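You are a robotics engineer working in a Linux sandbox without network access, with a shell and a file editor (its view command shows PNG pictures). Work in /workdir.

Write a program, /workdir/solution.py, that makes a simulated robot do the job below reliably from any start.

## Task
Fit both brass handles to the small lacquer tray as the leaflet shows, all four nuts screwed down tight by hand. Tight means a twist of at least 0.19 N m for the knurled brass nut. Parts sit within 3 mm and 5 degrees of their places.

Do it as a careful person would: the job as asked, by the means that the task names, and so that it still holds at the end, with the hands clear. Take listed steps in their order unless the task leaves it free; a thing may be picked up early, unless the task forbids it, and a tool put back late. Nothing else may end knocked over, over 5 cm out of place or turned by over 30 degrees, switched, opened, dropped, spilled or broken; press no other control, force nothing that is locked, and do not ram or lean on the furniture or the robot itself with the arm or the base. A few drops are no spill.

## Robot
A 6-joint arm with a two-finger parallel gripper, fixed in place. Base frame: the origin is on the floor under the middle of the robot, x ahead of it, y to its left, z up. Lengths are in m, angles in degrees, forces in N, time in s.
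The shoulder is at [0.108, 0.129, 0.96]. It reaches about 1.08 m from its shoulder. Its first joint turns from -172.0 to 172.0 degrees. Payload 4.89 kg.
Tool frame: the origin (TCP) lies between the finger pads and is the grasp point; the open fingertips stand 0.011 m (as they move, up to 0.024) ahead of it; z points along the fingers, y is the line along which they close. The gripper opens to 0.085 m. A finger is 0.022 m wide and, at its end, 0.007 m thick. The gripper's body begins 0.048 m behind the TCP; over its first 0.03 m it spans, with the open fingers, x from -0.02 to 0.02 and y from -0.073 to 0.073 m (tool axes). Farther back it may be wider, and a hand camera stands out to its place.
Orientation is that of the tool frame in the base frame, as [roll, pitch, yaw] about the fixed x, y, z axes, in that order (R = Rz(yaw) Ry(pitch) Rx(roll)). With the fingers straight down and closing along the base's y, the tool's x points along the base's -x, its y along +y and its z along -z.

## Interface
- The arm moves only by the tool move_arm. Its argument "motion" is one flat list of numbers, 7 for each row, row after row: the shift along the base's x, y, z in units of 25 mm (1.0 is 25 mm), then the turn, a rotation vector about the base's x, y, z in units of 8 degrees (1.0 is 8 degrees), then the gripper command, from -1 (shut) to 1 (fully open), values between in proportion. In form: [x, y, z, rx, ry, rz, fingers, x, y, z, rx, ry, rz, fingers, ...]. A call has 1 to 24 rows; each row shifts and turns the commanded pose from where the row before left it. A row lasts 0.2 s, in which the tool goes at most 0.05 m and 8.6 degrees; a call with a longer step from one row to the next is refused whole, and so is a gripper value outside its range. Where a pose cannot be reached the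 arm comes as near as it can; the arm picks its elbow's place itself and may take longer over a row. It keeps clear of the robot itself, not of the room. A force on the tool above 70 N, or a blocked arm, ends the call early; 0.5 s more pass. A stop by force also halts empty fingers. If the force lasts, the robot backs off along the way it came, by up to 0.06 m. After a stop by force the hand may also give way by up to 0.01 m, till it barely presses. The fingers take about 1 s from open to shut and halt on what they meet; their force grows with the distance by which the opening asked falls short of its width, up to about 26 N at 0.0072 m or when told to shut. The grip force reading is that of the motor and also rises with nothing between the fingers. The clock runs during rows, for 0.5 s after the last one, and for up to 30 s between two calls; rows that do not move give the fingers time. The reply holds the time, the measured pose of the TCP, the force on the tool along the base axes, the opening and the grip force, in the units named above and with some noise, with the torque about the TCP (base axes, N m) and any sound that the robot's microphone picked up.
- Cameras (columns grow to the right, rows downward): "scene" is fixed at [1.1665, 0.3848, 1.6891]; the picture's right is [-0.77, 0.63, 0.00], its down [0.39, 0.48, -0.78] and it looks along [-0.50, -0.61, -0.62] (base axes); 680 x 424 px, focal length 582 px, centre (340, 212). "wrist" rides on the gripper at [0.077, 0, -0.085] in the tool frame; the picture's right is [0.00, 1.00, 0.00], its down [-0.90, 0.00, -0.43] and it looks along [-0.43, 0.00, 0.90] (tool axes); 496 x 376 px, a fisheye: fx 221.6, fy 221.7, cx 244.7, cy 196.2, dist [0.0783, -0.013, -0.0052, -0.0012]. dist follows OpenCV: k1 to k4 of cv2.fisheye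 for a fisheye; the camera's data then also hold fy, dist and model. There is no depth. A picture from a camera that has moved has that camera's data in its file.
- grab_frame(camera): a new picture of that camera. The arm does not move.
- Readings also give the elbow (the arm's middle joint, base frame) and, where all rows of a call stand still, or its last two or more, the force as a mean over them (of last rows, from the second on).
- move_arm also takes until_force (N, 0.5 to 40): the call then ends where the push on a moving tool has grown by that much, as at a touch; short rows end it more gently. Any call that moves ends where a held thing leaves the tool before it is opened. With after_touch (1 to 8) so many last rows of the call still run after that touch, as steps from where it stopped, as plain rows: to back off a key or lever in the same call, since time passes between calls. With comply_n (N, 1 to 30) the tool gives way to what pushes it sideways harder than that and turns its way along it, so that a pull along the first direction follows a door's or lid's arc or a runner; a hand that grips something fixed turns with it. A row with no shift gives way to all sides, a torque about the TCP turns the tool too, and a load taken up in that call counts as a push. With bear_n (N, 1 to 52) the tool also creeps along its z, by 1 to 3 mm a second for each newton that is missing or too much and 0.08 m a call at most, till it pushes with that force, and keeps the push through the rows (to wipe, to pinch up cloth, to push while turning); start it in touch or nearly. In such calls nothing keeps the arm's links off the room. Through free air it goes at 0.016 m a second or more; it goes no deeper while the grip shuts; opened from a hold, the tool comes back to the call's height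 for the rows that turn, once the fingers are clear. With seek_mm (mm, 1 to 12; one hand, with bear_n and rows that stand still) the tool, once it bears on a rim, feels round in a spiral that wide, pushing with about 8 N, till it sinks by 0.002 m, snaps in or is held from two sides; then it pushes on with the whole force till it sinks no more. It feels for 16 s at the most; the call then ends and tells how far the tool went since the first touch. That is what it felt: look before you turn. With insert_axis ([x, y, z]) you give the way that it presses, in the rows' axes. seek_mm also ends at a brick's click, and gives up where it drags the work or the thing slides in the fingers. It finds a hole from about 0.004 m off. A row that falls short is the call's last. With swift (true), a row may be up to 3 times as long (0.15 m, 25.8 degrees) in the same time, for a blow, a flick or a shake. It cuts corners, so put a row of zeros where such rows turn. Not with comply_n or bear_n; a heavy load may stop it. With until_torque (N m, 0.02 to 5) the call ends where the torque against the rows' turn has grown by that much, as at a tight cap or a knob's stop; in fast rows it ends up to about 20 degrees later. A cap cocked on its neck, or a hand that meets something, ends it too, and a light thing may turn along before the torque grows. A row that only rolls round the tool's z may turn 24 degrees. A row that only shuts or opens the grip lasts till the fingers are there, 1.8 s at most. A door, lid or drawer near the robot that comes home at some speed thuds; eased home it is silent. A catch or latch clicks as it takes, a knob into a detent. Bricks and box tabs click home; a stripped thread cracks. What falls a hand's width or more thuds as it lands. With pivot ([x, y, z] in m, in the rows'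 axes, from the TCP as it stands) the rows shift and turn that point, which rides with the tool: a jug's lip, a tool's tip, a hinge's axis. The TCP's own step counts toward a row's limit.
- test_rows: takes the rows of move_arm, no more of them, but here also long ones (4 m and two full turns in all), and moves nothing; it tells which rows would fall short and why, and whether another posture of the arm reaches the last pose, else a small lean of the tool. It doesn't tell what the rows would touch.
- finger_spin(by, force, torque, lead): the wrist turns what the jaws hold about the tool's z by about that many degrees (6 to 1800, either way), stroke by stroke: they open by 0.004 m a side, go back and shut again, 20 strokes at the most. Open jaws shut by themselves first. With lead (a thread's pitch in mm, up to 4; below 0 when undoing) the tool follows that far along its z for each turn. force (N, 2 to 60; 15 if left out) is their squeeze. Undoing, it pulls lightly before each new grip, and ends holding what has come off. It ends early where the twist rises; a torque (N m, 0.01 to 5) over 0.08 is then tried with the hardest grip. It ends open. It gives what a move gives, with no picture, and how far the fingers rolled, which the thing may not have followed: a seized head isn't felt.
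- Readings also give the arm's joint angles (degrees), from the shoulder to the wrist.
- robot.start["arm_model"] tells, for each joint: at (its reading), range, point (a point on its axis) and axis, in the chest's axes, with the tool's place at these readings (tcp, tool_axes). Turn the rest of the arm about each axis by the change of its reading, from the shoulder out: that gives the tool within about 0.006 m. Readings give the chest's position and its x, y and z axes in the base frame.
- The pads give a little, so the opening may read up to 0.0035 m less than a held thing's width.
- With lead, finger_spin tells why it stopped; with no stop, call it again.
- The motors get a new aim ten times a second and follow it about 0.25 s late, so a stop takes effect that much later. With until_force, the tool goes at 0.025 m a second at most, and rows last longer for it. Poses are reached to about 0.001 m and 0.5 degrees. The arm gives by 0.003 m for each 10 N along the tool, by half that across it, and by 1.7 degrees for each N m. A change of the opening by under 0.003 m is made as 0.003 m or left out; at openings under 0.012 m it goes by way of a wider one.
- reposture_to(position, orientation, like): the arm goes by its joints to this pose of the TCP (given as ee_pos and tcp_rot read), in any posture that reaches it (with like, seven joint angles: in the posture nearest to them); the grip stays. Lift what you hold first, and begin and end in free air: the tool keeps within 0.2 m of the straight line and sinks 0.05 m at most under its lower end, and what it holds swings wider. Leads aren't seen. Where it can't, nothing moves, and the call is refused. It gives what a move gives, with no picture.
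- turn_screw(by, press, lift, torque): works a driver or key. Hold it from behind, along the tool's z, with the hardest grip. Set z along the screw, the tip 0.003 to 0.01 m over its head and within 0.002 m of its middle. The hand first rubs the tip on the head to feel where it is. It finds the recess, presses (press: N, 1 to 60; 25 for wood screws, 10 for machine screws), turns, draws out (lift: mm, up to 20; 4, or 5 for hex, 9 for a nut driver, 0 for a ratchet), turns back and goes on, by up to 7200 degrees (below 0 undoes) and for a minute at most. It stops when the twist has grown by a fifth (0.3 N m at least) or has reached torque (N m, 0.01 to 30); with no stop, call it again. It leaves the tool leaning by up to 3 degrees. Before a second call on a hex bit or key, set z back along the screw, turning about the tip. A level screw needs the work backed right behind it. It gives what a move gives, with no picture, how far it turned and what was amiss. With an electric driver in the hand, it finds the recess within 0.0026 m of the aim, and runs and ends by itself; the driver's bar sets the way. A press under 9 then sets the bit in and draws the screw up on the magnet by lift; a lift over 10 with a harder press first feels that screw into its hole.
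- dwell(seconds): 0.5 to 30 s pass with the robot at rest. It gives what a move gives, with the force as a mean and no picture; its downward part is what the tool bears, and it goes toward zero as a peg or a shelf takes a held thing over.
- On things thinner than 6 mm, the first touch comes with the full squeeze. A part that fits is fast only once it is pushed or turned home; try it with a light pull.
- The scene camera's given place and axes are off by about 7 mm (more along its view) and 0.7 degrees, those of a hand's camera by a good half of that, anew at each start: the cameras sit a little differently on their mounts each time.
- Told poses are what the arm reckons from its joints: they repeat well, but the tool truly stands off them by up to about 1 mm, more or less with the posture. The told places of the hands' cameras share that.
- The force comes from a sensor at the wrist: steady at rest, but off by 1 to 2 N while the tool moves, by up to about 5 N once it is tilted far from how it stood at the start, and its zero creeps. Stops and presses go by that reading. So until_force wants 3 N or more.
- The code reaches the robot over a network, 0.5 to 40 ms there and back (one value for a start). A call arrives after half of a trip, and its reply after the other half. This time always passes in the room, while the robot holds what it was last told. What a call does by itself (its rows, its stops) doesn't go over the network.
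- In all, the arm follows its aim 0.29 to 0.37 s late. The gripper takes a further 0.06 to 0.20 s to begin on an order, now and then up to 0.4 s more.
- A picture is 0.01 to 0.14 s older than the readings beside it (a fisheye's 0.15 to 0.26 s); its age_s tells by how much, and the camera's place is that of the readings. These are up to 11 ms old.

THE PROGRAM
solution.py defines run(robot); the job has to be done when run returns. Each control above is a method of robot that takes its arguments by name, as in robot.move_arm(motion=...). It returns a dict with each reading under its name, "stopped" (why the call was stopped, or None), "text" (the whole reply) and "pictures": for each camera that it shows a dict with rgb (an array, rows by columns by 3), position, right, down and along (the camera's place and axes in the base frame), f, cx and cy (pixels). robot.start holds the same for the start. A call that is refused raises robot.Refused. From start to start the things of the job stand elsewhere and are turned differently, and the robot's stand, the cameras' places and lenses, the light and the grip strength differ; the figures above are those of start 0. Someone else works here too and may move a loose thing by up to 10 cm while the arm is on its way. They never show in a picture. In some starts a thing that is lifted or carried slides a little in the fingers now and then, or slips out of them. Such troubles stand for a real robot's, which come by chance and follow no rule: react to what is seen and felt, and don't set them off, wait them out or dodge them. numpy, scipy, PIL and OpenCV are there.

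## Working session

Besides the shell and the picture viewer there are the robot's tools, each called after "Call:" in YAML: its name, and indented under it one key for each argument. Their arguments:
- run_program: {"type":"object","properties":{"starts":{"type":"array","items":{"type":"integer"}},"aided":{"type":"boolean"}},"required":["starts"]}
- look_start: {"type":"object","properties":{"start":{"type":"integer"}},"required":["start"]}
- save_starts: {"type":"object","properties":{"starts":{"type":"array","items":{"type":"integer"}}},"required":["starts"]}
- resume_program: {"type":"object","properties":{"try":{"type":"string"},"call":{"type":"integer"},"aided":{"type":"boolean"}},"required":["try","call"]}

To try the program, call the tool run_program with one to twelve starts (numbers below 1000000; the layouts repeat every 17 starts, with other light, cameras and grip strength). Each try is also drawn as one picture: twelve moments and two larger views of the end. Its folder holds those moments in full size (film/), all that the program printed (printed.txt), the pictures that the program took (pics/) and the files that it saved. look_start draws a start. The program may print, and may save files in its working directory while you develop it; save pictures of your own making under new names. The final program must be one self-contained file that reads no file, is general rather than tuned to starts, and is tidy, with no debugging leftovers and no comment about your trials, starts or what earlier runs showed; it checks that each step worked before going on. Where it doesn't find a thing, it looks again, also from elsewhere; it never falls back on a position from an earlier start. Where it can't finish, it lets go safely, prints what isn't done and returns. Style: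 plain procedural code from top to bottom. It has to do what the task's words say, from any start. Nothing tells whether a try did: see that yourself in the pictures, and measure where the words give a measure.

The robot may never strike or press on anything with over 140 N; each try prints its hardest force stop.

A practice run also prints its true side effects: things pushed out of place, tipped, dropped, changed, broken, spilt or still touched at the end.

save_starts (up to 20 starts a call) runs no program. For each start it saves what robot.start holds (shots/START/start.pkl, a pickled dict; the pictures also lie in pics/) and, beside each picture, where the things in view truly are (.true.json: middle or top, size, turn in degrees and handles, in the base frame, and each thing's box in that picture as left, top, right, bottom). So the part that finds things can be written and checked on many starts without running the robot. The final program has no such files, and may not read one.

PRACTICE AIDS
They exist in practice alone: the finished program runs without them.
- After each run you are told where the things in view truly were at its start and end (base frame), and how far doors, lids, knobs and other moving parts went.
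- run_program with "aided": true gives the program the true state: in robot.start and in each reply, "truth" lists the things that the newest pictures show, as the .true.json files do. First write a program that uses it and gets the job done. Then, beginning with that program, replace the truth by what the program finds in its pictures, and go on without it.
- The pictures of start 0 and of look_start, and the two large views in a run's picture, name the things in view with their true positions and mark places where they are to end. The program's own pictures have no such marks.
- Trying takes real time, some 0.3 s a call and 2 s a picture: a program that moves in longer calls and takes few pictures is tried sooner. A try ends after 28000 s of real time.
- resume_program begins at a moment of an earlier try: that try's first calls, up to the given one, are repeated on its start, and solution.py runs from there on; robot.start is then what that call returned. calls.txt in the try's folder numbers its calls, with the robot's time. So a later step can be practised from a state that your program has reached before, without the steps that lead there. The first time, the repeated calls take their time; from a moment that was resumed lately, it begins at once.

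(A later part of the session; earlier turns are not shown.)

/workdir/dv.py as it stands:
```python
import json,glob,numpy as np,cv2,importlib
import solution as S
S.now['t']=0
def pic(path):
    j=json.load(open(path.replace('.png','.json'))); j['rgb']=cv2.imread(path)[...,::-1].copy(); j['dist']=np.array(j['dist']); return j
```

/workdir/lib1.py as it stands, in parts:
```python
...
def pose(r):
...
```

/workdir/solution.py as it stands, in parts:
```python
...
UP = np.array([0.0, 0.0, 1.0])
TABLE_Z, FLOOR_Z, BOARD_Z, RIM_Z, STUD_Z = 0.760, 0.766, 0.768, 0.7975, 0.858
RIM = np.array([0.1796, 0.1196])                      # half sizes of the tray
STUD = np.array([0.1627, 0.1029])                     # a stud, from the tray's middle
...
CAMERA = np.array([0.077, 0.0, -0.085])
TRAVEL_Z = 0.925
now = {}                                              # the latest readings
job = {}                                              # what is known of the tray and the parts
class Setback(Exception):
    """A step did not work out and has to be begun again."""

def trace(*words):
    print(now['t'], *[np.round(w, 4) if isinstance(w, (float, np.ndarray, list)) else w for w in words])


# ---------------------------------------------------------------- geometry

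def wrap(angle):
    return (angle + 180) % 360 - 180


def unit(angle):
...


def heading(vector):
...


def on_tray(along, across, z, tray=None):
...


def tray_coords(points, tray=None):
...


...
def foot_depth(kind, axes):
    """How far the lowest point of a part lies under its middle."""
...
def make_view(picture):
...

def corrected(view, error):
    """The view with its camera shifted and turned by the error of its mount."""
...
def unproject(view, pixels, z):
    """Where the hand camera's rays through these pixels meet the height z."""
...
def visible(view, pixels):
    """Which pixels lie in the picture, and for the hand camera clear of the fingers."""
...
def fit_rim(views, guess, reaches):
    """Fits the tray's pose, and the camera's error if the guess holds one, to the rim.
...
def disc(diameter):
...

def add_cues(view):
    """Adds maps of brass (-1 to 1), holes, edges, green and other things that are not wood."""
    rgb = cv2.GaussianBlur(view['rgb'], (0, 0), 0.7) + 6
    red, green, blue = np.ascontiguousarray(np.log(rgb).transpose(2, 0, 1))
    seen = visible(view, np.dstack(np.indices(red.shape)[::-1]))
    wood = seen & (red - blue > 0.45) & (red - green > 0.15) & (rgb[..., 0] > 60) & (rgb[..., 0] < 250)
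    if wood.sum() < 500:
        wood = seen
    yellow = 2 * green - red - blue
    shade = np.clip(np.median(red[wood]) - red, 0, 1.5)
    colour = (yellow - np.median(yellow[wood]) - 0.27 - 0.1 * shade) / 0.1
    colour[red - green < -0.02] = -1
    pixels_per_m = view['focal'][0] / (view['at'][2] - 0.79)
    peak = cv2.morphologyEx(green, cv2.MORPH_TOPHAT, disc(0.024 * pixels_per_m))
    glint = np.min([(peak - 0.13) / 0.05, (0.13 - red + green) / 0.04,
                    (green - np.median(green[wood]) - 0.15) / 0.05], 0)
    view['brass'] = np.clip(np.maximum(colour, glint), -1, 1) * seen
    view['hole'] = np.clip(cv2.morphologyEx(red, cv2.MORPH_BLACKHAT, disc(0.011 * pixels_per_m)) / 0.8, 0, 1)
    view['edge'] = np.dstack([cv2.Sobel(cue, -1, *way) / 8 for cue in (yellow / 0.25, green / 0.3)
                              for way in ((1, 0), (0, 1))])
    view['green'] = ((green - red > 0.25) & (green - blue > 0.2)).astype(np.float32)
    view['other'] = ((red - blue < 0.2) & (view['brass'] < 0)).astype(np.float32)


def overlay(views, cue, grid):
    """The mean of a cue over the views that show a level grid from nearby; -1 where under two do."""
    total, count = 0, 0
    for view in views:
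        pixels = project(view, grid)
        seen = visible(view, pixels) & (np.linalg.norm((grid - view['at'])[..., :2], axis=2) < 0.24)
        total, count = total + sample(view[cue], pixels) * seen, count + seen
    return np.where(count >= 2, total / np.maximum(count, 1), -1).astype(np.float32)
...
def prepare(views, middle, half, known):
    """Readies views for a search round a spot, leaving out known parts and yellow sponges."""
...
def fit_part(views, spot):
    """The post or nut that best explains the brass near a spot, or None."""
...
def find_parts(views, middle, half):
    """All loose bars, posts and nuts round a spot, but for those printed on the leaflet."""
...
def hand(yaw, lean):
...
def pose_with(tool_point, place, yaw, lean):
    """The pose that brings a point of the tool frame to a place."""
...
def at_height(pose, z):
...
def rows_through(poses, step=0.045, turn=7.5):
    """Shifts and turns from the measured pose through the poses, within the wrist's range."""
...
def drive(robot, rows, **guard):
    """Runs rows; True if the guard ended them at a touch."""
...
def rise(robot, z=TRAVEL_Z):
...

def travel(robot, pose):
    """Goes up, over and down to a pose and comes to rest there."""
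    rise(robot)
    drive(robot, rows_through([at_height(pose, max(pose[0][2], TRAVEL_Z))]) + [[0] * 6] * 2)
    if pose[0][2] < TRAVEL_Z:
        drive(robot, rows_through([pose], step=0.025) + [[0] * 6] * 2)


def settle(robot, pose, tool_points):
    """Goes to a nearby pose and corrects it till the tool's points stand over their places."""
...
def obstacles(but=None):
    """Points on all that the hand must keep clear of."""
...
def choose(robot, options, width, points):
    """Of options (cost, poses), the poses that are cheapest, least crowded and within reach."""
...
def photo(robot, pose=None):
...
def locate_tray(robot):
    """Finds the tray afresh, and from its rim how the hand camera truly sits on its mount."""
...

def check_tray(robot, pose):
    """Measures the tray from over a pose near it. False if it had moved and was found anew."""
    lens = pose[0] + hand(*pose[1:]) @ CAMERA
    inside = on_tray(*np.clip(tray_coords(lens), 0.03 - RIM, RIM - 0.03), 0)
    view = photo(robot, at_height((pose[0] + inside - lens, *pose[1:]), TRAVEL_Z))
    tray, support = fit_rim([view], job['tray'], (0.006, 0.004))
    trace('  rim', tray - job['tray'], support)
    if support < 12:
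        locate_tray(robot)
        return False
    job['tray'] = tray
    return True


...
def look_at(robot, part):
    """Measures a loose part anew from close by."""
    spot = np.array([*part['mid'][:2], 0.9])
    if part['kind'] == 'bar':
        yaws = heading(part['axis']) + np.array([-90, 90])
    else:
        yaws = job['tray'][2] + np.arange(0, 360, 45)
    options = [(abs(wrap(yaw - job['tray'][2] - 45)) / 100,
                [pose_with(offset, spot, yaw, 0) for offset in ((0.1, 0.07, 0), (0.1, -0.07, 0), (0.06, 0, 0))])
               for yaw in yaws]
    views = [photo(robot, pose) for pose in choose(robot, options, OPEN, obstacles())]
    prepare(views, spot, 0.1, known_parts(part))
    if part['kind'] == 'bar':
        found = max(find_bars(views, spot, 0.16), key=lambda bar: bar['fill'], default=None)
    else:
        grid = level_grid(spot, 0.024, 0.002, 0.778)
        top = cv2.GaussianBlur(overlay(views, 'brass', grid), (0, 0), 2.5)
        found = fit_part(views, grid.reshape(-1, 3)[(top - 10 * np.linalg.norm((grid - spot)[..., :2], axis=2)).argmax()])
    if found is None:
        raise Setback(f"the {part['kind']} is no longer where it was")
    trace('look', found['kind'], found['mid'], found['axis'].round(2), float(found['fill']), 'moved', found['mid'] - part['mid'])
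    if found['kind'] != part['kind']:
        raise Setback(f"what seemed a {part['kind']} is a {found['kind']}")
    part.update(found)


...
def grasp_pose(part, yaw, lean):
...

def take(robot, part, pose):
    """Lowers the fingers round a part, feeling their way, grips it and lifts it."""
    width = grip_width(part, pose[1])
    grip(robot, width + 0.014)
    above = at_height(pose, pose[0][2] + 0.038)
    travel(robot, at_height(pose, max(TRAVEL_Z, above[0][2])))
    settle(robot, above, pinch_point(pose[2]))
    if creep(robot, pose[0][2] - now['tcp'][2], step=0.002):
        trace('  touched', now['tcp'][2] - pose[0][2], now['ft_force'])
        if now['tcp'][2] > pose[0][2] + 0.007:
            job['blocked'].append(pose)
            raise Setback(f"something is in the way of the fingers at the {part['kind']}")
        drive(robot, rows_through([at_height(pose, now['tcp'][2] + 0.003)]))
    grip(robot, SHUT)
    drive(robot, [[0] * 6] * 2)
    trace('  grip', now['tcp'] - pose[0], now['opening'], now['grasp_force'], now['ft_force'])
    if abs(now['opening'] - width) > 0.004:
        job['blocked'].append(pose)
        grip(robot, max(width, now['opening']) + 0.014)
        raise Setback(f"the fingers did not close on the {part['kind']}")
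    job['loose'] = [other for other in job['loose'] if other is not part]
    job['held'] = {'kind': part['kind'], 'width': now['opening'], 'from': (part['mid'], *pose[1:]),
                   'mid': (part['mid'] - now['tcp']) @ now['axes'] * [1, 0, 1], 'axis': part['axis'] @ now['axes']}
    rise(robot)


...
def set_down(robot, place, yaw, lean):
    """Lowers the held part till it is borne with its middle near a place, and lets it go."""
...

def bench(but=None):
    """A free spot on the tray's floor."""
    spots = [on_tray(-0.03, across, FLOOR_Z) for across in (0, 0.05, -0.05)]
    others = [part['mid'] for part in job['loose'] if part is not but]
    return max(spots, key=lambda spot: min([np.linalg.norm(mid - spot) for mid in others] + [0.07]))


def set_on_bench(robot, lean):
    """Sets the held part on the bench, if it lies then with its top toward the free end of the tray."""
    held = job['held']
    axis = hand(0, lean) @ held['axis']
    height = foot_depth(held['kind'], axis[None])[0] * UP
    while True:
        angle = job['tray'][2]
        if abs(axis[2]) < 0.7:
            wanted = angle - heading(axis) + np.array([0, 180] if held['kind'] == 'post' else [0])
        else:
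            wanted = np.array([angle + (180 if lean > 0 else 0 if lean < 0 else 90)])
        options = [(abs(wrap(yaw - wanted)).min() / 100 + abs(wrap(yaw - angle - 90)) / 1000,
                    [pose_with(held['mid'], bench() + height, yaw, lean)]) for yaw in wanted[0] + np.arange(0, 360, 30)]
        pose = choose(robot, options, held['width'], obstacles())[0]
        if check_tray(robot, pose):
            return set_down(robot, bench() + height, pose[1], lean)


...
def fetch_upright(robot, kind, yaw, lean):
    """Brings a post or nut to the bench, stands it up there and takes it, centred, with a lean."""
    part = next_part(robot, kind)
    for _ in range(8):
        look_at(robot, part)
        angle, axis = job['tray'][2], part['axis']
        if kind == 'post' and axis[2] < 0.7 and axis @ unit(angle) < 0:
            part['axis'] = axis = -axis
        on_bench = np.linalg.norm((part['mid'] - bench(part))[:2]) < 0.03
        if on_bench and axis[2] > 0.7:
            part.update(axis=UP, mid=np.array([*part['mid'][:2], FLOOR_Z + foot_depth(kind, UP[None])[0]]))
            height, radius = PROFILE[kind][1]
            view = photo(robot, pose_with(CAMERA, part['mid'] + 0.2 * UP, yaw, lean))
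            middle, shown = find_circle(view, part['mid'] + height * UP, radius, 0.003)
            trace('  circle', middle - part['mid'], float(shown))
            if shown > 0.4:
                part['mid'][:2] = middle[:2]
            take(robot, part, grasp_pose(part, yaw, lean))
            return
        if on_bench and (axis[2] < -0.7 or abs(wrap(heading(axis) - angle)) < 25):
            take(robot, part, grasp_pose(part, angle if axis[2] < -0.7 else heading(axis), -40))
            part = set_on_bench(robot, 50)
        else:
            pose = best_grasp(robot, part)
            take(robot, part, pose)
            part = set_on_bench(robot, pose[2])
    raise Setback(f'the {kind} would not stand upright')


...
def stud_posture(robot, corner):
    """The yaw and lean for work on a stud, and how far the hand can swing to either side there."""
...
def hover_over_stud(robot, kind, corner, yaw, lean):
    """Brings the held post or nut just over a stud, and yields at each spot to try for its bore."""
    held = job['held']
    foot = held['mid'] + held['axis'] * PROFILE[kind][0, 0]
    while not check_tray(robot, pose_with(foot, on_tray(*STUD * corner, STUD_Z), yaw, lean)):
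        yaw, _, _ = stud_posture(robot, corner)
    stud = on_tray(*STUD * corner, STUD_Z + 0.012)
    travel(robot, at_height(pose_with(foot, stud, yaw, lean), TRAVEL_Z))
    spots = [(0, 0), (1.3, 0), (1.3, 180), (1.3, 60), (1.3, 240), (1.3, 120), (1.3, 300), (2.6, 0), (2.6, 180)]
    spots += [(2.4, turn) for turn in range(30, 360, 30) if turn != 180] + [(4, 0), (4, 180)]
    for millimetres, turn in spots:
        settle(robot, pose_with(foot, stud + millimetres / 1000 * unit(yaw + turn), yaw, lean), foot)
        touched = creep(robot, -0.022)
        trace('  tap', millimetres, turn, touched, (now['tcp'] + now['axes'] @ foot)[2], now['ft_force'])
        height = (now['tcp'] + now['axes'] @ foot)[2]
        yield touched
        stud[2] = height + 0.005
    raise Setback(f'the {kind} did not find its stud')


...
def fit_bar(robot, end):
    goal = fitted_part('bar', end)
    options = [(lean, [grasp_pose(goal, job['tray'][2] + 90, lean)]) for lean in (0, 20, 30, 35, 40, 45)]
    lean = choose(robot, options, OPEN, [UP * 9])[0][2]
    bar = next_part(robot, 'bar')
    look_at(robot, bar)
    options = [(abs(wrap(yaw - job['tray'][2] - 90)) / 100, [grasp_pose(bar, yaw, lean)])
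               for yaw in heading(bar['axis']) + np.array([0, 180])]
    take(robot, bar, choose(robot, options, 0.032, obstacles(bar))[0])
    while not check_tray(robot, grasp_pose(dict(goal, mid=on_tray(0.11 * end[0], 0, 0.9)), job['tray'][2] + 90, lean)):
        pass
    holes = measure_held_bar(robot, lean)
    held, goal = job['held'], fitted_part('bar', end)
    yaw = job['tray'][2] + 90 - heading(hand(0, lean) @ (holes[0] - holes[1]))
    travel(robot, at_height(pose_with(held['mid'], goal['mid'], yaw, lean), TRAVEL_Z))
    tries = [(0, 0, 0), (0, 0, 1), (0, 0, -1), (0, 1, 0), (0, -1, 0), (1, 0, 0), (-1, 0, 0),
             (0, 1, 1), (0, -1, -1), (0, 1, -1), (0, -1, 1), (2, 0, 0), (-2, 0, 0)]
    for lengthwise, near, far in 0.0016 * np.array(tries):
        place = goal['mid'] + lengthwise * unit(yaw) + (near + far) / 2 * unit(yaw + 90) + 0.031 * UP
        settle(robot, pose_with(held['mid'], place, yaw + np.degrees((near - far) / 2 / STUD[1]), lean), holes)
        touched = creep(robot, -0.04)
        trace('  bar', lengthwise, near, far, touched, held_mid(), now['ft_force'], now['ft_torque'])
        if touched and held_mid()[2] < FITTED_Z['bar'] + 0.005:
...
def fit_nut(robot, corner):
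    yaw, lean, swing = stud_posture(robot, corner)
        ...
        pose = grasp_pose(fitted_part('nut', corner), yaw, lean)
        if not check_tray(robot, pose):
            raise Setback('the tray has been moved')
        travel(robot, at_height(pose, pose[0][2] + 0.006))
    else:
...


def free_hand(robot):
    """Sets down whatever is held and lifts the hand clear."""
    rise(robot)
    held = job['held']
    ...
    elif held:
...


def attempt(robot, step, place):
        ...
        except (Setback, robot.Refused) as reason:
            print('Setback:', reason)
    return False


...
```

View /workdir/m0.png

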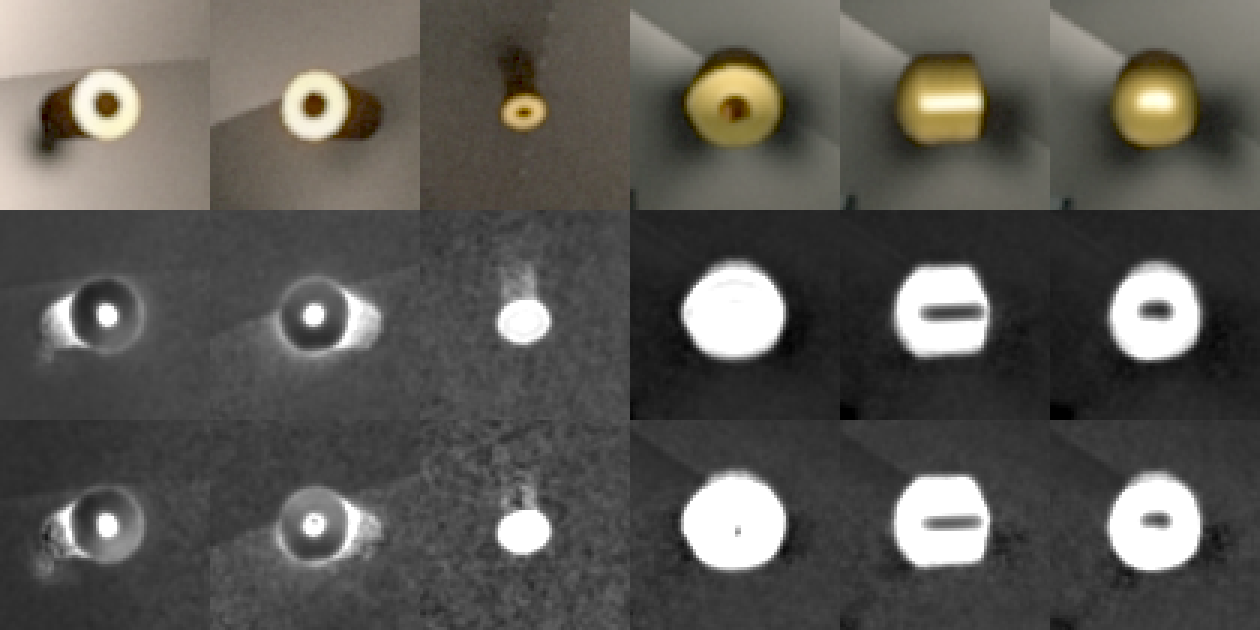

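```bash
cd /workdir && cat > ed.py <<'E'
def sub(old,new,path='solution.py'):
    s=open(path).read(); assert s.count(old)==1,(s.count(old),old); open(path,'w').write(s.replace(old,new))
def func(name,new,path='solution.py'):
    s=open(path).read(); i=s.index(f'\ndef {name}(')+1; j=s.find('\n\n\n',i); j=len(s)-1 if j<0 else j
    open(path,'w').write(s[:i]+new.strip('\n')+s[j:] if new else s[:i]+s[j+3:])
E
python - <<'E'
from ed import *
func('trace','''
def trace(*words):
    np.set_printoptions(suppress=True, linewidth=200)
    print(now['t'], *[np.round(w, 4) if isinstance(w, (float, np.ndarray, list)) else w for w in words])
    job['traced'] = job.get('traced', 0) + (words[0] == 'SETBACK')
    if now['t'] > 2600 or job['traced'] > 1:
        raise SystemExit('dev cap')
''')
func('add_cues','''
def add_cues(view):
    """Adds maps of brass (-1 to 1), holes, edges, green and other things that are not wood."""
    rgb = cv2.GaussianBlur(view['rgb'], (0, 0), 0.7) + 6
    red, green, blue = np.ascontiguousarray(np.log(rgb).transpose(2, 0, 1))
    pixels = np.dstack(np.indices(red.shape)[::-1])
    seen = visible(view, pixels)
    wood = seen & (red - blue > 0.45) & (red - green > 0.15) & (rgb[..., 0] > 60) & (rgb[..., 0] < 250)
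    if wood.sum() < 500:
        wood = seen
    # On wood brass stands out as yellower, on the black lacquer as warmer.
    hue = 2 * green - red - blue
    excess = hue - np.median(hue[wood]) - 0.27 - 0.1 * np.clip(np.median(red[wood]) - red, 0, 1.5)
    excess[red - green < -0.02] = -1
    lacquer = np.zeros_like(seen)
    lacquer[seen] = (abs(tray_coords(unproject(view, pixels[seen], RIM_Z))) < RIM - 0.004).all(1)
    if lacquer.sum() > 500:
        warmth = np.log((rgb[..., 0] + 4) / (rgb[..., 2] + 4))
        hue = np.where(lacquer, warmth, hue)
        excess = np.where(lacquer, warmth - np.percentile(warmth[lacquer], 70) - 0.2, excess)
    pixels_per_m = view['focal'][0] / (view['at'][2] - 0.79)
    peak = cv2.morphologyEx(green, cv2.MORPH_TOPHAT, disc(0.024 * pixels_per_m))
    glint = np.min([(peak - np.where(lacquer, np.float32(0.25), 0.13)) / 0.05, (0.13 - red + green) / 0.04,
                    (green - np.median(green[wood]) - 0.15) / 0.05], 0)
    view['brass'] = np.clip(np.maximum(excess / 0.1, glint), -1, 1) * seen
    view['hole'] = np.clip(cv2.morphologyEx(red, cv2.MORPH_BLACKHAT, disc(0.011 * pixels_per_m)) / 0.8, 0, 1)
    view['edge'] = np.dstack([cv2.Sobel(cue, -1, *way) / 8 for cue in (hue / 0.25, green / 0.3)
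                              for way in ((1, 0), (0, 1))])
    view['green'] = ((green - red > 0.25) & (green - blue > 0.2)).astype(np.float32)
    view['other'] = ((red - blue < 0.2) & (view['brass'] < 0)).astype(np.float32)
''')
func('travel','''
def travel(robot, pose):
    """Goes up, over and, feeling its way, down to a pose, and comes to rest there."""
    rise(robot)
    drive(robot, rows_through([at_height(pose, max(pose[0][2], TRAVEL_Z))]) + [[0] * 6] * 2)
    if pose[0][2] < TRAVEL_Z - 0.001 and drive(robot, rows_through([pose], step=0.005) + [[0] * 6] * 2, until_force=6):
        job['blocked'].append(pose)
        raise Setback('the hand met something on its way down')
''')
func('check_tray','''
def measure_tray(robot, pose):
    """Corrects the tray's pose by a look from near a pose; False if the rim is not where it was."""
    ahead = pose[0] + hand(*pose[1:]) @ CAMERA + 0.002 * pose[2] * unit(pose[1])
    inside = on_tray(*np.clip(tray_coords(ahead), 0.03 - RIM, RIM - 0.03), 0)
    view = photo(robot, at_height((pose[0] + inside - ahead, *pose[1:]), TRAVEL_Z))
    tray, support = fit_rim([view], job['tray'], (0.006, 0.004))
    trace('  rim', tray - job['tray'], support)
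    if support >= 10:
        job['tray'] = tray
    return support >= 10


def check_tray(robot, pose=None):
    if not measure_tray(robot, pose or (on_tray(0, -0.02, 0), job['tray'][2] + 90, 0)):
        raise Setback('the tray is not where it was')
''')
sub("""    travel(robot, at_height(pose, max(TRAVEL_Z, above[0][2])))
""","""    travel(robot, above)
""")
func('bench','''
def bench(but=None):
    """A free spot on the tray's floor."""
    spots = [on_tray(-0.03, across, FLOOR_Z) for across in (0, 0.055, -0.055)]
    others = [part['mid'] for part in job['loose'] if part is not but] + [pose[0] for pose in job['blocked']]
    return max(spots, key=lambda spot: min([np.linalg.norm((other - spot)[:2]) for other in others] + [0.05]))
''')
func('set_on_bench','''
def set_on_bench(robot, lean):
    """Sets the held part on the bench; if it lies, then with its top toward the tray's left end."""
    held, angle = job['held'], job['tray'][2]
    axis = hand(0, lean) @ held['axis']
    place = bench() + foot_depth(held['kind'], axis[None])[0] * UP
    if abs(axis[2]) < 0.7 and lean < 45:
        wanted = angle - heading(axis) + np.array([0, 180] if held['kind'] == 'post' else [0])
    else:
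        wanted = np.array([angle + 90 + 90 * np.sign(lean)])
    options = [(abs(wrap(yaw - wanted)).min() / 100 + abs(wrap(yaw - angle - 90)) / 1000,
                [pose_with(held['mid'], place, yaw, lean)]) for yaw in wanted[0] + np.arange(0, 360, 30)]
    return set_down(robot, place, choose(robot, options, held['width'], obstacles())[0][1], lean)
''')
sub("""            take(robot, part, pose)
            part = set_on""","""            take(robot, part, pose)
            check_tray(robot)
            part = set_on""")
sub("""    while not check_tray(robot, pose_with(foot, on_tray(*STUD * corner, STUD_Z), yaw, lean)):
        yaw, _, _ = stud_posture(robot, corner)
""","""    check_tray(robot, pose_with(foot, on_tray(*STUD * corner, STUD_Z), yaw, lean))
""")
sub("travel(robot, at_height(pose_with(foot, stud, yaw, lean), TRAVEL_Z))","travel(robot, pose_with(foot, stud, yaw, lean))")
sub("""    while not check_tray(robot, grasp_pose(dict(goal, mid=on_tray(0.11 * end[0], 0, 0.9)), job['tray'][2] + 90, lean)):
        pass
""","""    check_tray(robot, (on_tray(0.11 * end[0], 0, 0), job['tray'][2] + 90, lean))
""")
sub("travel(robot, at_height(pose_with(held['mid'], goal['mid'], yaw, lean), TRAVEL_Z))","travel(robot, pose_with(held['mid'], goal['mid'] + 0.031 * UP, yaw, lean))")
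sub("""        if not check_tray(robot, pose):
            raise Setback('the tray has been moved')
""","""        check_tray(robot, pose)
""")
sub("""                free_hand(robot)
                check_tray(robot, (bench(), job['tray'][2] + 90, 0))
""","""                if not measure_tray(robot, (on_tray(0, -0.02, 0), job['tray'][2] + 90, 0)):
                    locate_tray(robot)
                free_hand(robot)
""")
sub("""            print('Setback:', reason)
    return False""","""            print('Setback:', reason)
            trace('SETBACK')
    return False""")
sub("spot = np.array([*part['mid'][:2], 0.9])","spot = np.array([*part['mid'][:2], TRAVEL_Z])")
sub("part['mid'] + 0.2 * UP, yaw, lean))","part['mid'] + 0.21 * UP, yaw, lean))")
E
cat > t8.py <<'E'
from dv import *
err=np.array([9e-4,2.1e-3,-8.9e-3,-3e-4,-4.3e-3,-3.6e-3]); tr=np.array([.3264,-.4415,5.4])
S.job.update({'tray':tr,'first tray':tr,'loose':[],'fitted':[]})
V=[S.corrected(S.make_view(pic(f'runs/020_start0/pics/{n}_wrist.png')),err) for n in ('098','101','105')]
S.prepare(V,[.296,-.444],.1,[]); print(S.fit_part(V,np.array([.297,-.445])), V[0]['brass'].dtype)
ims=[(v['brass']+1)*127 for v in V]
fs=sorted(glob.glob('runs/020_start0/pics/1[1-6]?_wrist.png'))[:18]; print(fs[0],fs[-1])
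V=[S.corrected(S.make_view(pic(f)),err) for f in fs]; mid=S.on_tray(.2,0,0)
S.prepare(V,mid,.6,[]); ims+=[(V[k]['brass']+1)*127 for k in (2,3,15)]
for p in S.find_parts(V,mid,.6): print(p['kind'],p['mid'].round(3),p['axis'].round(2),round(p['fill'],2))
cv2.imwrite('m0.png',np.vstack([np.hstack([i[:230] for i in r]) for r in (ims[:3],ims[3:])]).astype(np.uint8))
E
time python t8.py; grep -n "while" solution.py
```

```text
{'kind': 'post', 'mid': array([ 0.29710772, -0.44292924,  0.7860871 ]), 'axis': array([-0.00914992, -0.00346558,  0.99995213]), 'score': np.float64(3863.729640552236), 'fill': np.float32(0.74108875)} float32
runs/020_start0/pics/112_wrist.png runs/020_start0/pics/165_wrist.png
bar [ 0.656 -0.433  0.783] [0. 1. 0.] 1.39
bar [ 0.602 -0.433  0.783] [0. 1. 0.] 1.38
nut [ 0.769 -0.519  0.779] [-0.03  0.19  0.98] 0.8
nut [ 0.768 -0.403  0.779] [ 0.01 -0.02  1.  ] 0.77
nut [ 0.801 -0.303  0.775] [0.12 0.14 0.98] 0.63
post [ 0.737 -0.278  0.769] [ 0.09 -1.    0.02] 0.42
nut [ 0.806 -0.471  0.774] [0.21 0.01 0.98] 0.72
post [ 0.737 -0.47   0.789] [-0.01  0.01  1.  ] 0.62
post [ 0.702 -0.477  0.789] [-0.02  0.01  1.  ] 0.55
post [ 0.297 -0.443  0.786] [0.01 0.03 1.  ] 0.51
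real	0m16.940s
user	0m17.997s
sys	0m0.288s
```

View /workdir/m0.png

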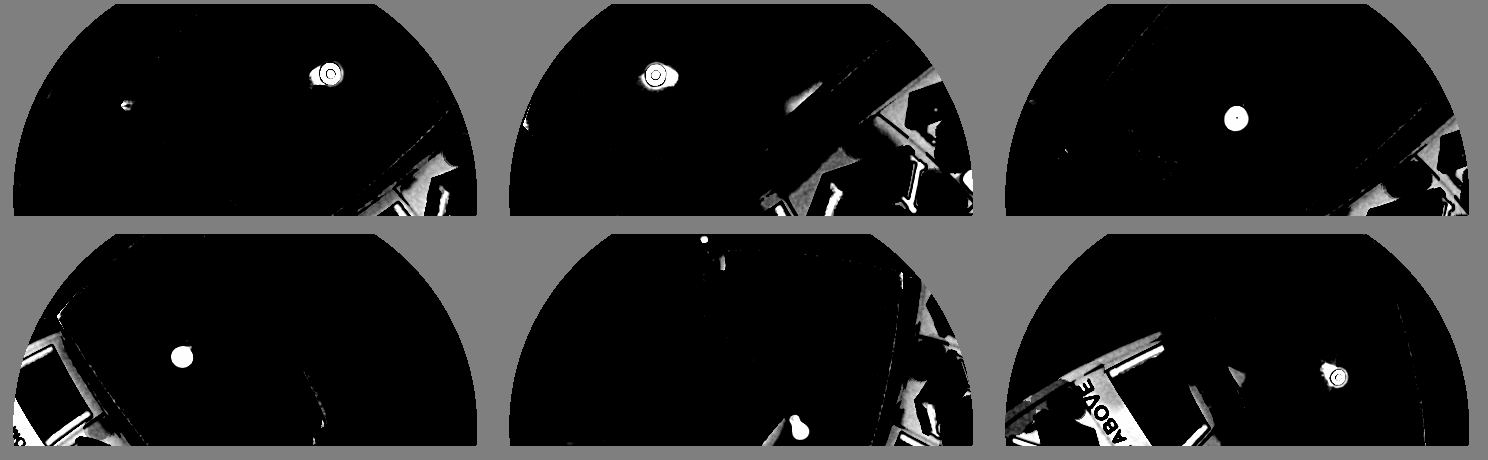

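Call:
run_program:
  starts: [0]
  aided: true

```text
start 0: the program crashed; ended at 1381 s after 819 calls; force stops 0; side effects: handle nut3 is still touched; picture: runs/021_start0/film.png
truly, at the start (base frame, m): small lacquer tray middle [0.326, -0.442, 0.809], turned -175.0 degrees; brass post middle [0.737, -0.47, 0.788], turned 90.0 degrees; brass post middle [0.737, -0.279, 0.768], turned 5.0 degrees; brass post middle [0.716, -0.389, 0.788], turned 35.0 degrees; brass post middle [0.701, -0.477, 0.788], turned 56.0 degrees; brass handle bar middle [0.655, -0.432, 0.783], turned 180.0 degrees; brass handle bar middle [0.601, -0.432, 0.783], turned 180.0 degrees; knurled brass nut middle [0.801, -0.303, 0.775], turned 25.0 degrees; knurled brass nut middle [0.768, -0.403, 0.78], turned 0.0 degrees; knurled brass nut middle [0.806, -0.471, 0.775], turned -157.0 degrees; knurled brass nut middle [0.768, -0.519, 0.78], turned 0.0 degrees
truly, at the end (base frame, m): small lacquer tray middle [0.325, -0.442, 0.809], turned -175.0 degrees; brass post middle [0.496, -0.531, 0.82], turned 26.0 degrees; brass post middle [0.154, -0.354, 0.82], turned 27.0 degrees; brass post middle [0.478, -0.325, 0.82], turned -9.0 degrees; brass post middle [0.172, -0.56, 0.82], turned 28.0 degrees; brass handle bar middle [0.162, -0.457, 0.845], turned -175.0 degrees; brass handle bar middle [0.487, -0.427, 0.845], turned -175.0 degrees; knurled brass nut middle [0.496, -0.53, 0.862], turned -96.0 degrees; knurled brass nut middle [0.478, -0.325, 0.862], turned -70.0 degrees; knurled brass nut middle [0.806, -0.471, 0.775], turned -157.0 degrees; knurled brass nut middle [0.185, -0.559, 0.911], turned -41.0 degrees; tray leaflet middle [0.377, -0.696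, 0.893], turned -180.0 degrees; teaspoon middle [-0.04, -0.64, 0.767], turned 80.0 degrees; right table drawer middle [0.0, -0.46, 0.65], slid to 0.0 (shut 0.0, open 0.33); milk jug middle [-0.03, -0.84, 0.81], turned -180.0 degrees; mug middle [-0.16, -0.65, 0.807], turned 150.0 degrees
truly, parts that move: right table drawer slides from 0 (shut) to 330 (open) mm: 0 at the start, 0 to 0 on the way, 0 at the end; remote power key slides from 0 (shut) to 2 (open) mm: -0 at the start, -0 to -0 on the way, -0 at the end; remote louder key slides from 0 (shut) to 2 (open) mm: -0 at the start, -0 to -0 on the way, -0 at the end; remote quieter key slides from 0 (shut) to 2 (open) mm: -0 at the start, -0 to -0 on the way, -0 at the end; remote channel key slides from 0 (shut) to 2 (open) mm: -0 at the start, -0 to -0 on the way, -0 at the end; left table drawer slides from 0 (shut) to 330 (open) mm: 0 at the start, 0 to 0 on the way, 0 at the end; remote mute key slides from 0 (shut) to 2 (open) mm: -0 at the start, -0 to -0 on the way, -0 at the end
.5 -1.  -4.8]
1008.8   tap 1.3 0 True 0.8584 [ 0.5  0.2 -0.4]
1014.0   tap 1.3 180 True 0.8565 [-0.3  0.8 -1.1]
1025.9   tap 1.3 60 True 0.8584 [-0.2 -0.1  0. ]
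1031.2   tap 1.3 240 True 0.856 [-0.3  0.6  0.3]
1032.5   engaged [ 0.497  -0.5292  0.8675] [-0.4  0.5  0.2]
1042.9   stroke 0.0 -0.0025 [ 3.  -2.  -0.1] 0.0256 0
1054.1   stroke 120.0 0.0591 [ 6.   0.7 -0.1] 0.0252 0
1065.1   stroke 240.0 0.0367 [ 7.5  3.1 -0.6] 0.0256 0
1076.2   stroke 360.0 0.0252 [ 6.9  3.2 -0.1] 0.0256 0
1087.1   stroke 480.0 0.0393 [8.7 3.  0.1] 0.0252 0
1098.2   stroke 600.0 0.0607 [ 8.4 -0.1  0. ] 0.0256 0
1109.2   stroke 720.0 0.0425 [ 6.5 -3.3  1.3] 0.0256 0
1120.0   stroke 840.0 0.0591 [ 7.5 -4.5 -6.7] 0.0252 0
1131.2   stroke 960.0 0.0259 [7.8 0.6 1.3] 0.0256 0
1142.0   stroke 1080.0 0.0707 [ 7.7 -0.5 -4.9] 0.0256 0
1153.0   stroke 1200.0 0.0366 [ 6.4 -2.1  0.4] 0.0256 0
1164.2   stroke 1320.0 0.046 [ 5.3 -5.4 -3.5] 0.0252 0
1175.6   stroke 1440.0 0.271 [ 7.7 -3.9  2.2] 0.0256 0
1186.8   stroke 1560.0 0.2619 [ 4.7 -3.8 -1.1] 0.0256 0
1188.4 STEP the far right nut
1188.4   chose 95.3647 0 crowding 0.0
1188.4   chose 275.3647 0 crowding 0.0
1201.1 look nut [ 0.7681 -0.5188  0.7795] [-0.06  0.06  1.  ] 0.8428 moved [-0.0009 -0.0009 -0.0019]
1201.1   chose 136.8181 0 crowding 0.0
1220.8   grip [0.0002 0.0003 0.    ] 0.0256 25.7 [-0.3  0.5  0.4]
1225.7   rim [ 0.0018 -0.0008 -0.1647] 56
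1225.7   chose 95.2 0 crowding 0.0
1236.9   set [ 0.0001 -0.0005 -0.0011] [-0.3 -0.1  0.3]
1240.0   chose 50.2 0 crowding 0.0
1245.8 look nut [ 0.297  -0.4451  0.7788] [-0.05  0.1   0.99] 0.8667 moved [0.0004 0.0001 0.0014]
1250.7   circle [-0.0004 -0.      0.0045] 0.9386
1272.3   grip [ 0.0001 -0.      0.    ] 0.0256 26.4 [-0.4  0.8  0. ]
1276.0   rim [ 0.0004 -0.     -0.0155] 6
Setback: the tray is not where it was
1276.0 SETBACK
1278.0   rim [-0.0006 -0.0001  0.0001] 56
1278.0   chose 95.2001 0 crowding 0.0
1288.9   set [-0.0001 -0.0012  0.0001] [-0.3 -0.3  0.5]
1330.7 found nut [ 0.296  -0.4458  0.7792] [-0.05  0.14  0.99] 0.8023
1330.7 found nut [ 0.8057 -0.4714  0.7741] [ 0.21 -0.02  0.98] 0.7091
1330.7   chose 95.2001 0 crowding 0.0
1330.7   chose 50.2001 0 crowding 0.0
1348.8 look nut [ 0.296  -0.4458  0.7788] [-0.05  0.1   0.99] 0.8811 moved [ 0.     -0.0001 -0.0004]
1353.7   circle [ 0.     -0.0001  0.0045] 0.9503
1377.0   grip [ 0.0004 -0.0009 -0.0005] 0.0256 26.4 [-0.5  0.4  0.6]
1380.7   rim [ 0.0014  0.     -0.0036] 9
Setback: the tray is not where it was
1380.7 SETBACK
dev cap
```

```bash
cd /workdir && grep -v "chose\|found\|stroke" runs/021_start0/printed.txt | cut -c1-130 | head -105; grep stroke runs/021_start0/printed.txt | head -14; ls runs/021_start0/pics/*.png | wc -l
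```

```text
0.0 STEP the near left post
4.7 spotted [ 0.34  -0.445  6.   ] [ 0.3227 -0.4421  5.2575  0.      0.0008 -0.0113 -0.0059 -0.0109 -0.0029] 71
42.5 tray [ 0.3264 -0.4415  5.3267  0.0011  0.0023 -0.0088  0.0008 -0.0049 -0.0026] 297
73.8 look post [ 0.7166 -0.3891  0.7894] [ 0. -0.  1.] 0.4034 moved [-0.0002 -0.0002  0.0002]
94.9   grip [0.     0.0005 0.0003] 0.0176 26.0 [ 0.9 -0.1  0.1]
99.4   rim [0.0005 0.0001 0.0947] 56
109.4   set [ 0.0007 -0.0005  0.0013] [0.  0.1 0.3]
118.1 look post [ 0.2981 -0.4437  0.7862] [-0.01  0.02  1.  ] 0.6756 moved [ 0.0004  0.0011 -0.0012]
122.5   circle [-0.0003  0.0001  0.02  ] 0.5884
140.2   grip [-0.0003 -0.0003 -0.0002] 0.0176 25.5 [0.2 0.  0.5]
143.7   rim [-0.0007 -0.0004 -0.0445] 38
154.6   tap 0 0 False 0.8461 [-0.1 -0.1 -0.4]
162.2   seat [ 0.4786 -0.3238  0.8207] [ 0.4 -0.1 -0.1]
166.6   post fill 0.3209
166.6 STEP the far left post
172.4 look post [ 0.7372 -0.4701  0.7904] [-0.01  0.01  1.  ] 0.3529 moved [-0.0005 -0.0003  0.0016]
190.4   grip [ 0.0002 -0.0001  0.    ] 0.0168 26.0 [-0.7 -0.4  0.1]
195.1   rim [0.0005 0.0005 0.0521] 56
204.9   set [-0.0002 -0.0004  0.002 ] [ 0.7 -0.1 -0.1]
213.7 look post [ 0.2971 -0.4442  0.7862] [-0.01  0.02  1.  ] 0.6803 moved [ 0.0004  0.0003 -0.0019]
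218.3   circle [0.     0.0002 0.02  ] 0.5569
233.0   grip [ 0.     -0.0006  0.0003] 0.0168 26.0 [0.  0.5 0. ]
236.7   rim [-0.0003  0.     -0.1195] 35
247.2   tap 0 0 False 0.8474 [ 0.2  0.1 -0.5]
254.9   seat [ 0.4982 -0.5289  0.8205] [-0.1 -0.1  0.5]
259.0   post fill -0.1893
259.0 STEP the far right post
269.1 look post [ 0.7017 -0.4765  0.7907] [-0.01  0.02  1.  ] 0.3251 moved [-0.0003  0.0005  0.0023]
288.1   grip [ 0.0003 -0.0003  0.0002] 0.0168 25.7 [0.3 0.1 0.6]
292.6   rim [ 0.0001 -0.0001  0.1284] 56
302.2   set [-0.0001 -0.0005  0.0027] [-0.3 -0.3  0.4]
310.9 look post [ 0.2971 -0.4449  0.7862] [-0.02  0.01  1.  ] 0.6605 moved [ 0.0005 -0.0003 -0.0027]
315.3   circle [-0.0003  0.0001  0.02  ] 0.5789
337.4   grip [0.0004 0.0005 0.0002] 0.0164 25.7 [0.6 0.8 0.3]
340.9   rim [-0.0008 -0.0003 -0.0971] 32
357.6   tap 0 0 False 0.8468 [ 0.3  0.7 -0.1]
365.4   seat [ 0.1731 -0.5593  0.8204] [ 0.6  0.  -0.3]
369.5   post fill -0.0761
369.5 STEP the near right post
376.1 look post [ 0.7369 -0.2785  0.7691] [ 0.1  -0.99  0.05] 0.3423 moved [-0.0001  0.      0.0002]
395.1   grip [0.0002 0.0004 0.0009] 0.0164 26.3 [-0.3  0.6  2.6]
400.0   rim [0.0011 0.0003 0.059 ] 56
413.6   set [ 0.0007 -0.0006 -0.0008] [0.6 0.5 1. ]
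422.5 look post [ 0.2978 -0.4445  0.7751] [0.99 0.1  0.01] 0.7486 moved [ 0.0002  0.0003 -0.0002]
439.6   grip [ 0.0001  0.     -0.0001] 0.0168 25.8 [0.7 0.4 0.9]
457.9   set [ 0.0002 -0.0009  0.0004] [0.8 0.9 1.5]
469.5 look post [ 0.2969 -0.4451  0.7862] [-0.03  0.    1.  ] 0.7049 moved [-0.0002 -0.     -0.0002]
474.1   circle [-0.0003  0.0003  0.02  ] 0.582
488.9   grip [ 0.0002 -0.     -0.0003] 0.0164 25.7 [0.  0.8 0.5]
492.1   rim [-0.0006  0.     -0.027 ] 39
503.0   tap 0 0 False 0.8472 [-0.1  0.8  0.2]
510.4   seat [ 0.1546 -0.3539  0.8202] [0.4 0.4 0.8]
514.7   post fill 0.2222
514.7 STEP the left bar
521.8 look bar [ 0.6008 -0.4306  0.783 ] [0. 1. 0.] 1.3893 moved [-0.002  0.002  0.   ]
544.7   grip [ 0.0003 -0.0002  0.    ] 0.018 25.7 [-0.7  1.5  0.5]
548.3   rim [ 0.0005 -0.0002  0.0532] 46
548.3   hole [-0.002  0.001  0.   ] 0.9077
565.0   bar 0.0 0.0 0.0 True [ 0.4888 -0.426   0.8615] [ 0.4  0.2 -2.2] [-0.12  0.02  0.05]
582.4   bar 0.0 0.0 0.0016 True [ 0.4882 -0.426   0.8456] [-0.2  0.1 -2.1] [ 0.06 -0.02  0.06]
593.7   bar height 0.847
593.7 STEP the right bar
602.0 look bar [ 0.6548 -0.4326  0.783 ] [0. 1. 0.] 1.3097 moved [0. 0. 0.]
625.6   grip [-0.      0.0004  0.0002] 0.018 26.3 [-0.2  0.1  0.1]
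630.5   rim [-0.0008  0.0003  0.0076] 42
630.5   hole [ 0.0008  0.0005 -0.    ] 0.8557
640.8   bar 0.0 0.0 0.0 True [ 0.1639 -0.4568  0.861 ] [-1.3  0.2 -3.2] [ 0.01 -0.06 -0.08]
658.2   bar 0.0 0.0 0.0016 True [ 0.163  -0.4566  0.8456] [-0.3  0.7 -2.9] [-0.13 -0.06  0.03]
669.9   bar height 0.8469
669.9 STEP the near left nut
677.8 look nut [ 0.7686 -0.4029  0.7793] [-0.01  0.01  1.  ] 0.7589 moved [-0.0002 -0.0003  0.    ]
698.4   grip [ 0.0006 -0.0004  0.0001] 0.0256 25.3 [0.  0.7 0.6]
703.3   rim [ 0.0011 -0.0004 -0.0018] 56
714.4   set [-0.0001 -0.0007 -0.0005] [-0.3  0.7  0.6]
723.4 look nut [ 0.2976 -0.4443  0.7791] [-0.02  0.14  0.99] 0.8374 moved [0.0005 0.0008 0.002 ]
728.4   circle [-0.0001 -0.0003  0.0045] 0.9566
745.4   grip [-0.0003 -0.0002  0.0002] 0.0256 25.4 [-0.1  0.2  0.4]
749.3   rim [-0.0008 -0.0002  0.0013] 22
757.9   tap 0 0 True 0.8557 [ 0.1  0.3 -3. ]
759.2   engaged [ 0.4782 -0.3239  0.8677] [ 0.1 -0.5  0.3]
913.8 STEP the far left nut
920.3 look nut [ 0.801  -0.3034  0.7738] [0.17 0.2  0.97] 0.6559 moved [-0.0001 -0.0004 -0.0001]
944.4   touched 0.0053 [0.2 0.5 0.8]
947.5   grip [ 0.0004 -0.0002  0.0097] 0.0264 26.1 [0.5 0.8 2.5]
952.8   rim [0.0003 0.0004 0.0337] 56
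962.7   set [ 0.0005 -0.0002 -0.0004] [0.1 0.4 0.6]
971.3 look nut [ 0.2939 -0.4434  0.7791] [-0.04  0.13  0.99] 0.8617 moved [-0.0032  0.0011 -0.0009]
976.3   circle [ 0.     -0.0003  0.0045] 0.9545
992.0   grip [0.0002 0.0002 0.0004] 0.0252 25.5 [-0.6  0.1  0.5]
995.9   rim [-0.002   0.0001 -0.1023] 18
1004.2   tap 0 0 True 0.8559 [ 1.5 -1.  -4.8]
1008.8   tap 1.3 0 True 0.8584 [ 0.5  0.2 -0.4]
1014.0   tap 1.3 180 True 0.8565 [-0.3  0.8 -1.1]
1025.9   tap 1.3 60 True 0.8584 [-0.2 -0.1  0. ]
1031.2   tap 1.3 240 True 0.856 [-0.3  0.6  0.3]
1032.5   engaged [ 0.497  -0.5292  0.8675] [-0.4  0.5  0.2]
1188.4 STEP the far right nut
1201.1 look nut [ 0.7681 -0.5188  0.7795] [-0.06  0.06  1.  ] 0.8428 moved [-0.0009 -0.0009 -0.0019]
1220.8   grip [0.0002 0.0003 0.    ] 0.0256 25.7 [-0.3  0.5  0.4]
1225.7   rim [ 0.0018 -0.0008 -0.1647] 56
1236.9   set [ 0.0001 -0.0005 -0.0011] [-0.3 -0.1  0.3]
1245.8 look nut [ 0.297  -0.4451  0.7788] [-0.05  0.1   0.99] 0.8667 moved [0.0004 0.0001 0.0014]
1250.7   circle [-0.0004 -0.      0.0045] 0.9386
1272.3   grip [ 0.0001 -0.      0.    ] 0.0256 26.4 [-0.4  0.8  0. ]
1276.0   rim [ 0.0004 -0.     -0.0155] 6
769.3   stroke 0.0 0.0594 [ 0.3  0.7 -0.5] 0.0256 0
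780.1   stroke 120.0 0.0443 [-3.8  2.6  0.3] 0.0256 0
791.8   stroke 240.0 -0.0 [-0.6  0.1 -2.7] 0.0252 0
803.3   stroke 360.0 0.014 [-3.1  1.7  0.2] 0.0256 0
813.9   stroke 480.0 0.0421 [-1.1  4.6  1. ] 0.0252 0
825.1   stroke 600.0 0.0424 [-0.2  5.5  0.5] 0.0256 0
836.1   stroke 720.0 0.0486 [-3.   2.6  2.6] 0.0256 0
847.1   stroke 840.0 0.0253 [-3.6  2.8  0.1] 0.0252 0
858.2   stroke 960.0 0.0207 [-1.6 -1.7  3.1] 0.0256 0
868.8   stroke 1080.0 0.03 [-0.8  1.   0.1] 0.0256 0
879.6   stroke 1200.0 0.0298 [-0.4  0.7  0.4] 0.0252 0
890.7   stroke 1320.0 0.019 [-1.2  1.7  0.1] 0.0256 0
901.5   stroke 1440.0 0.2602 [ 0.3 -0.2 -0.1] 0.0256 0
912.5   stroke 1560.0 0.2199 [-0.6  0.6  0.1] 0.0256 0
123
```

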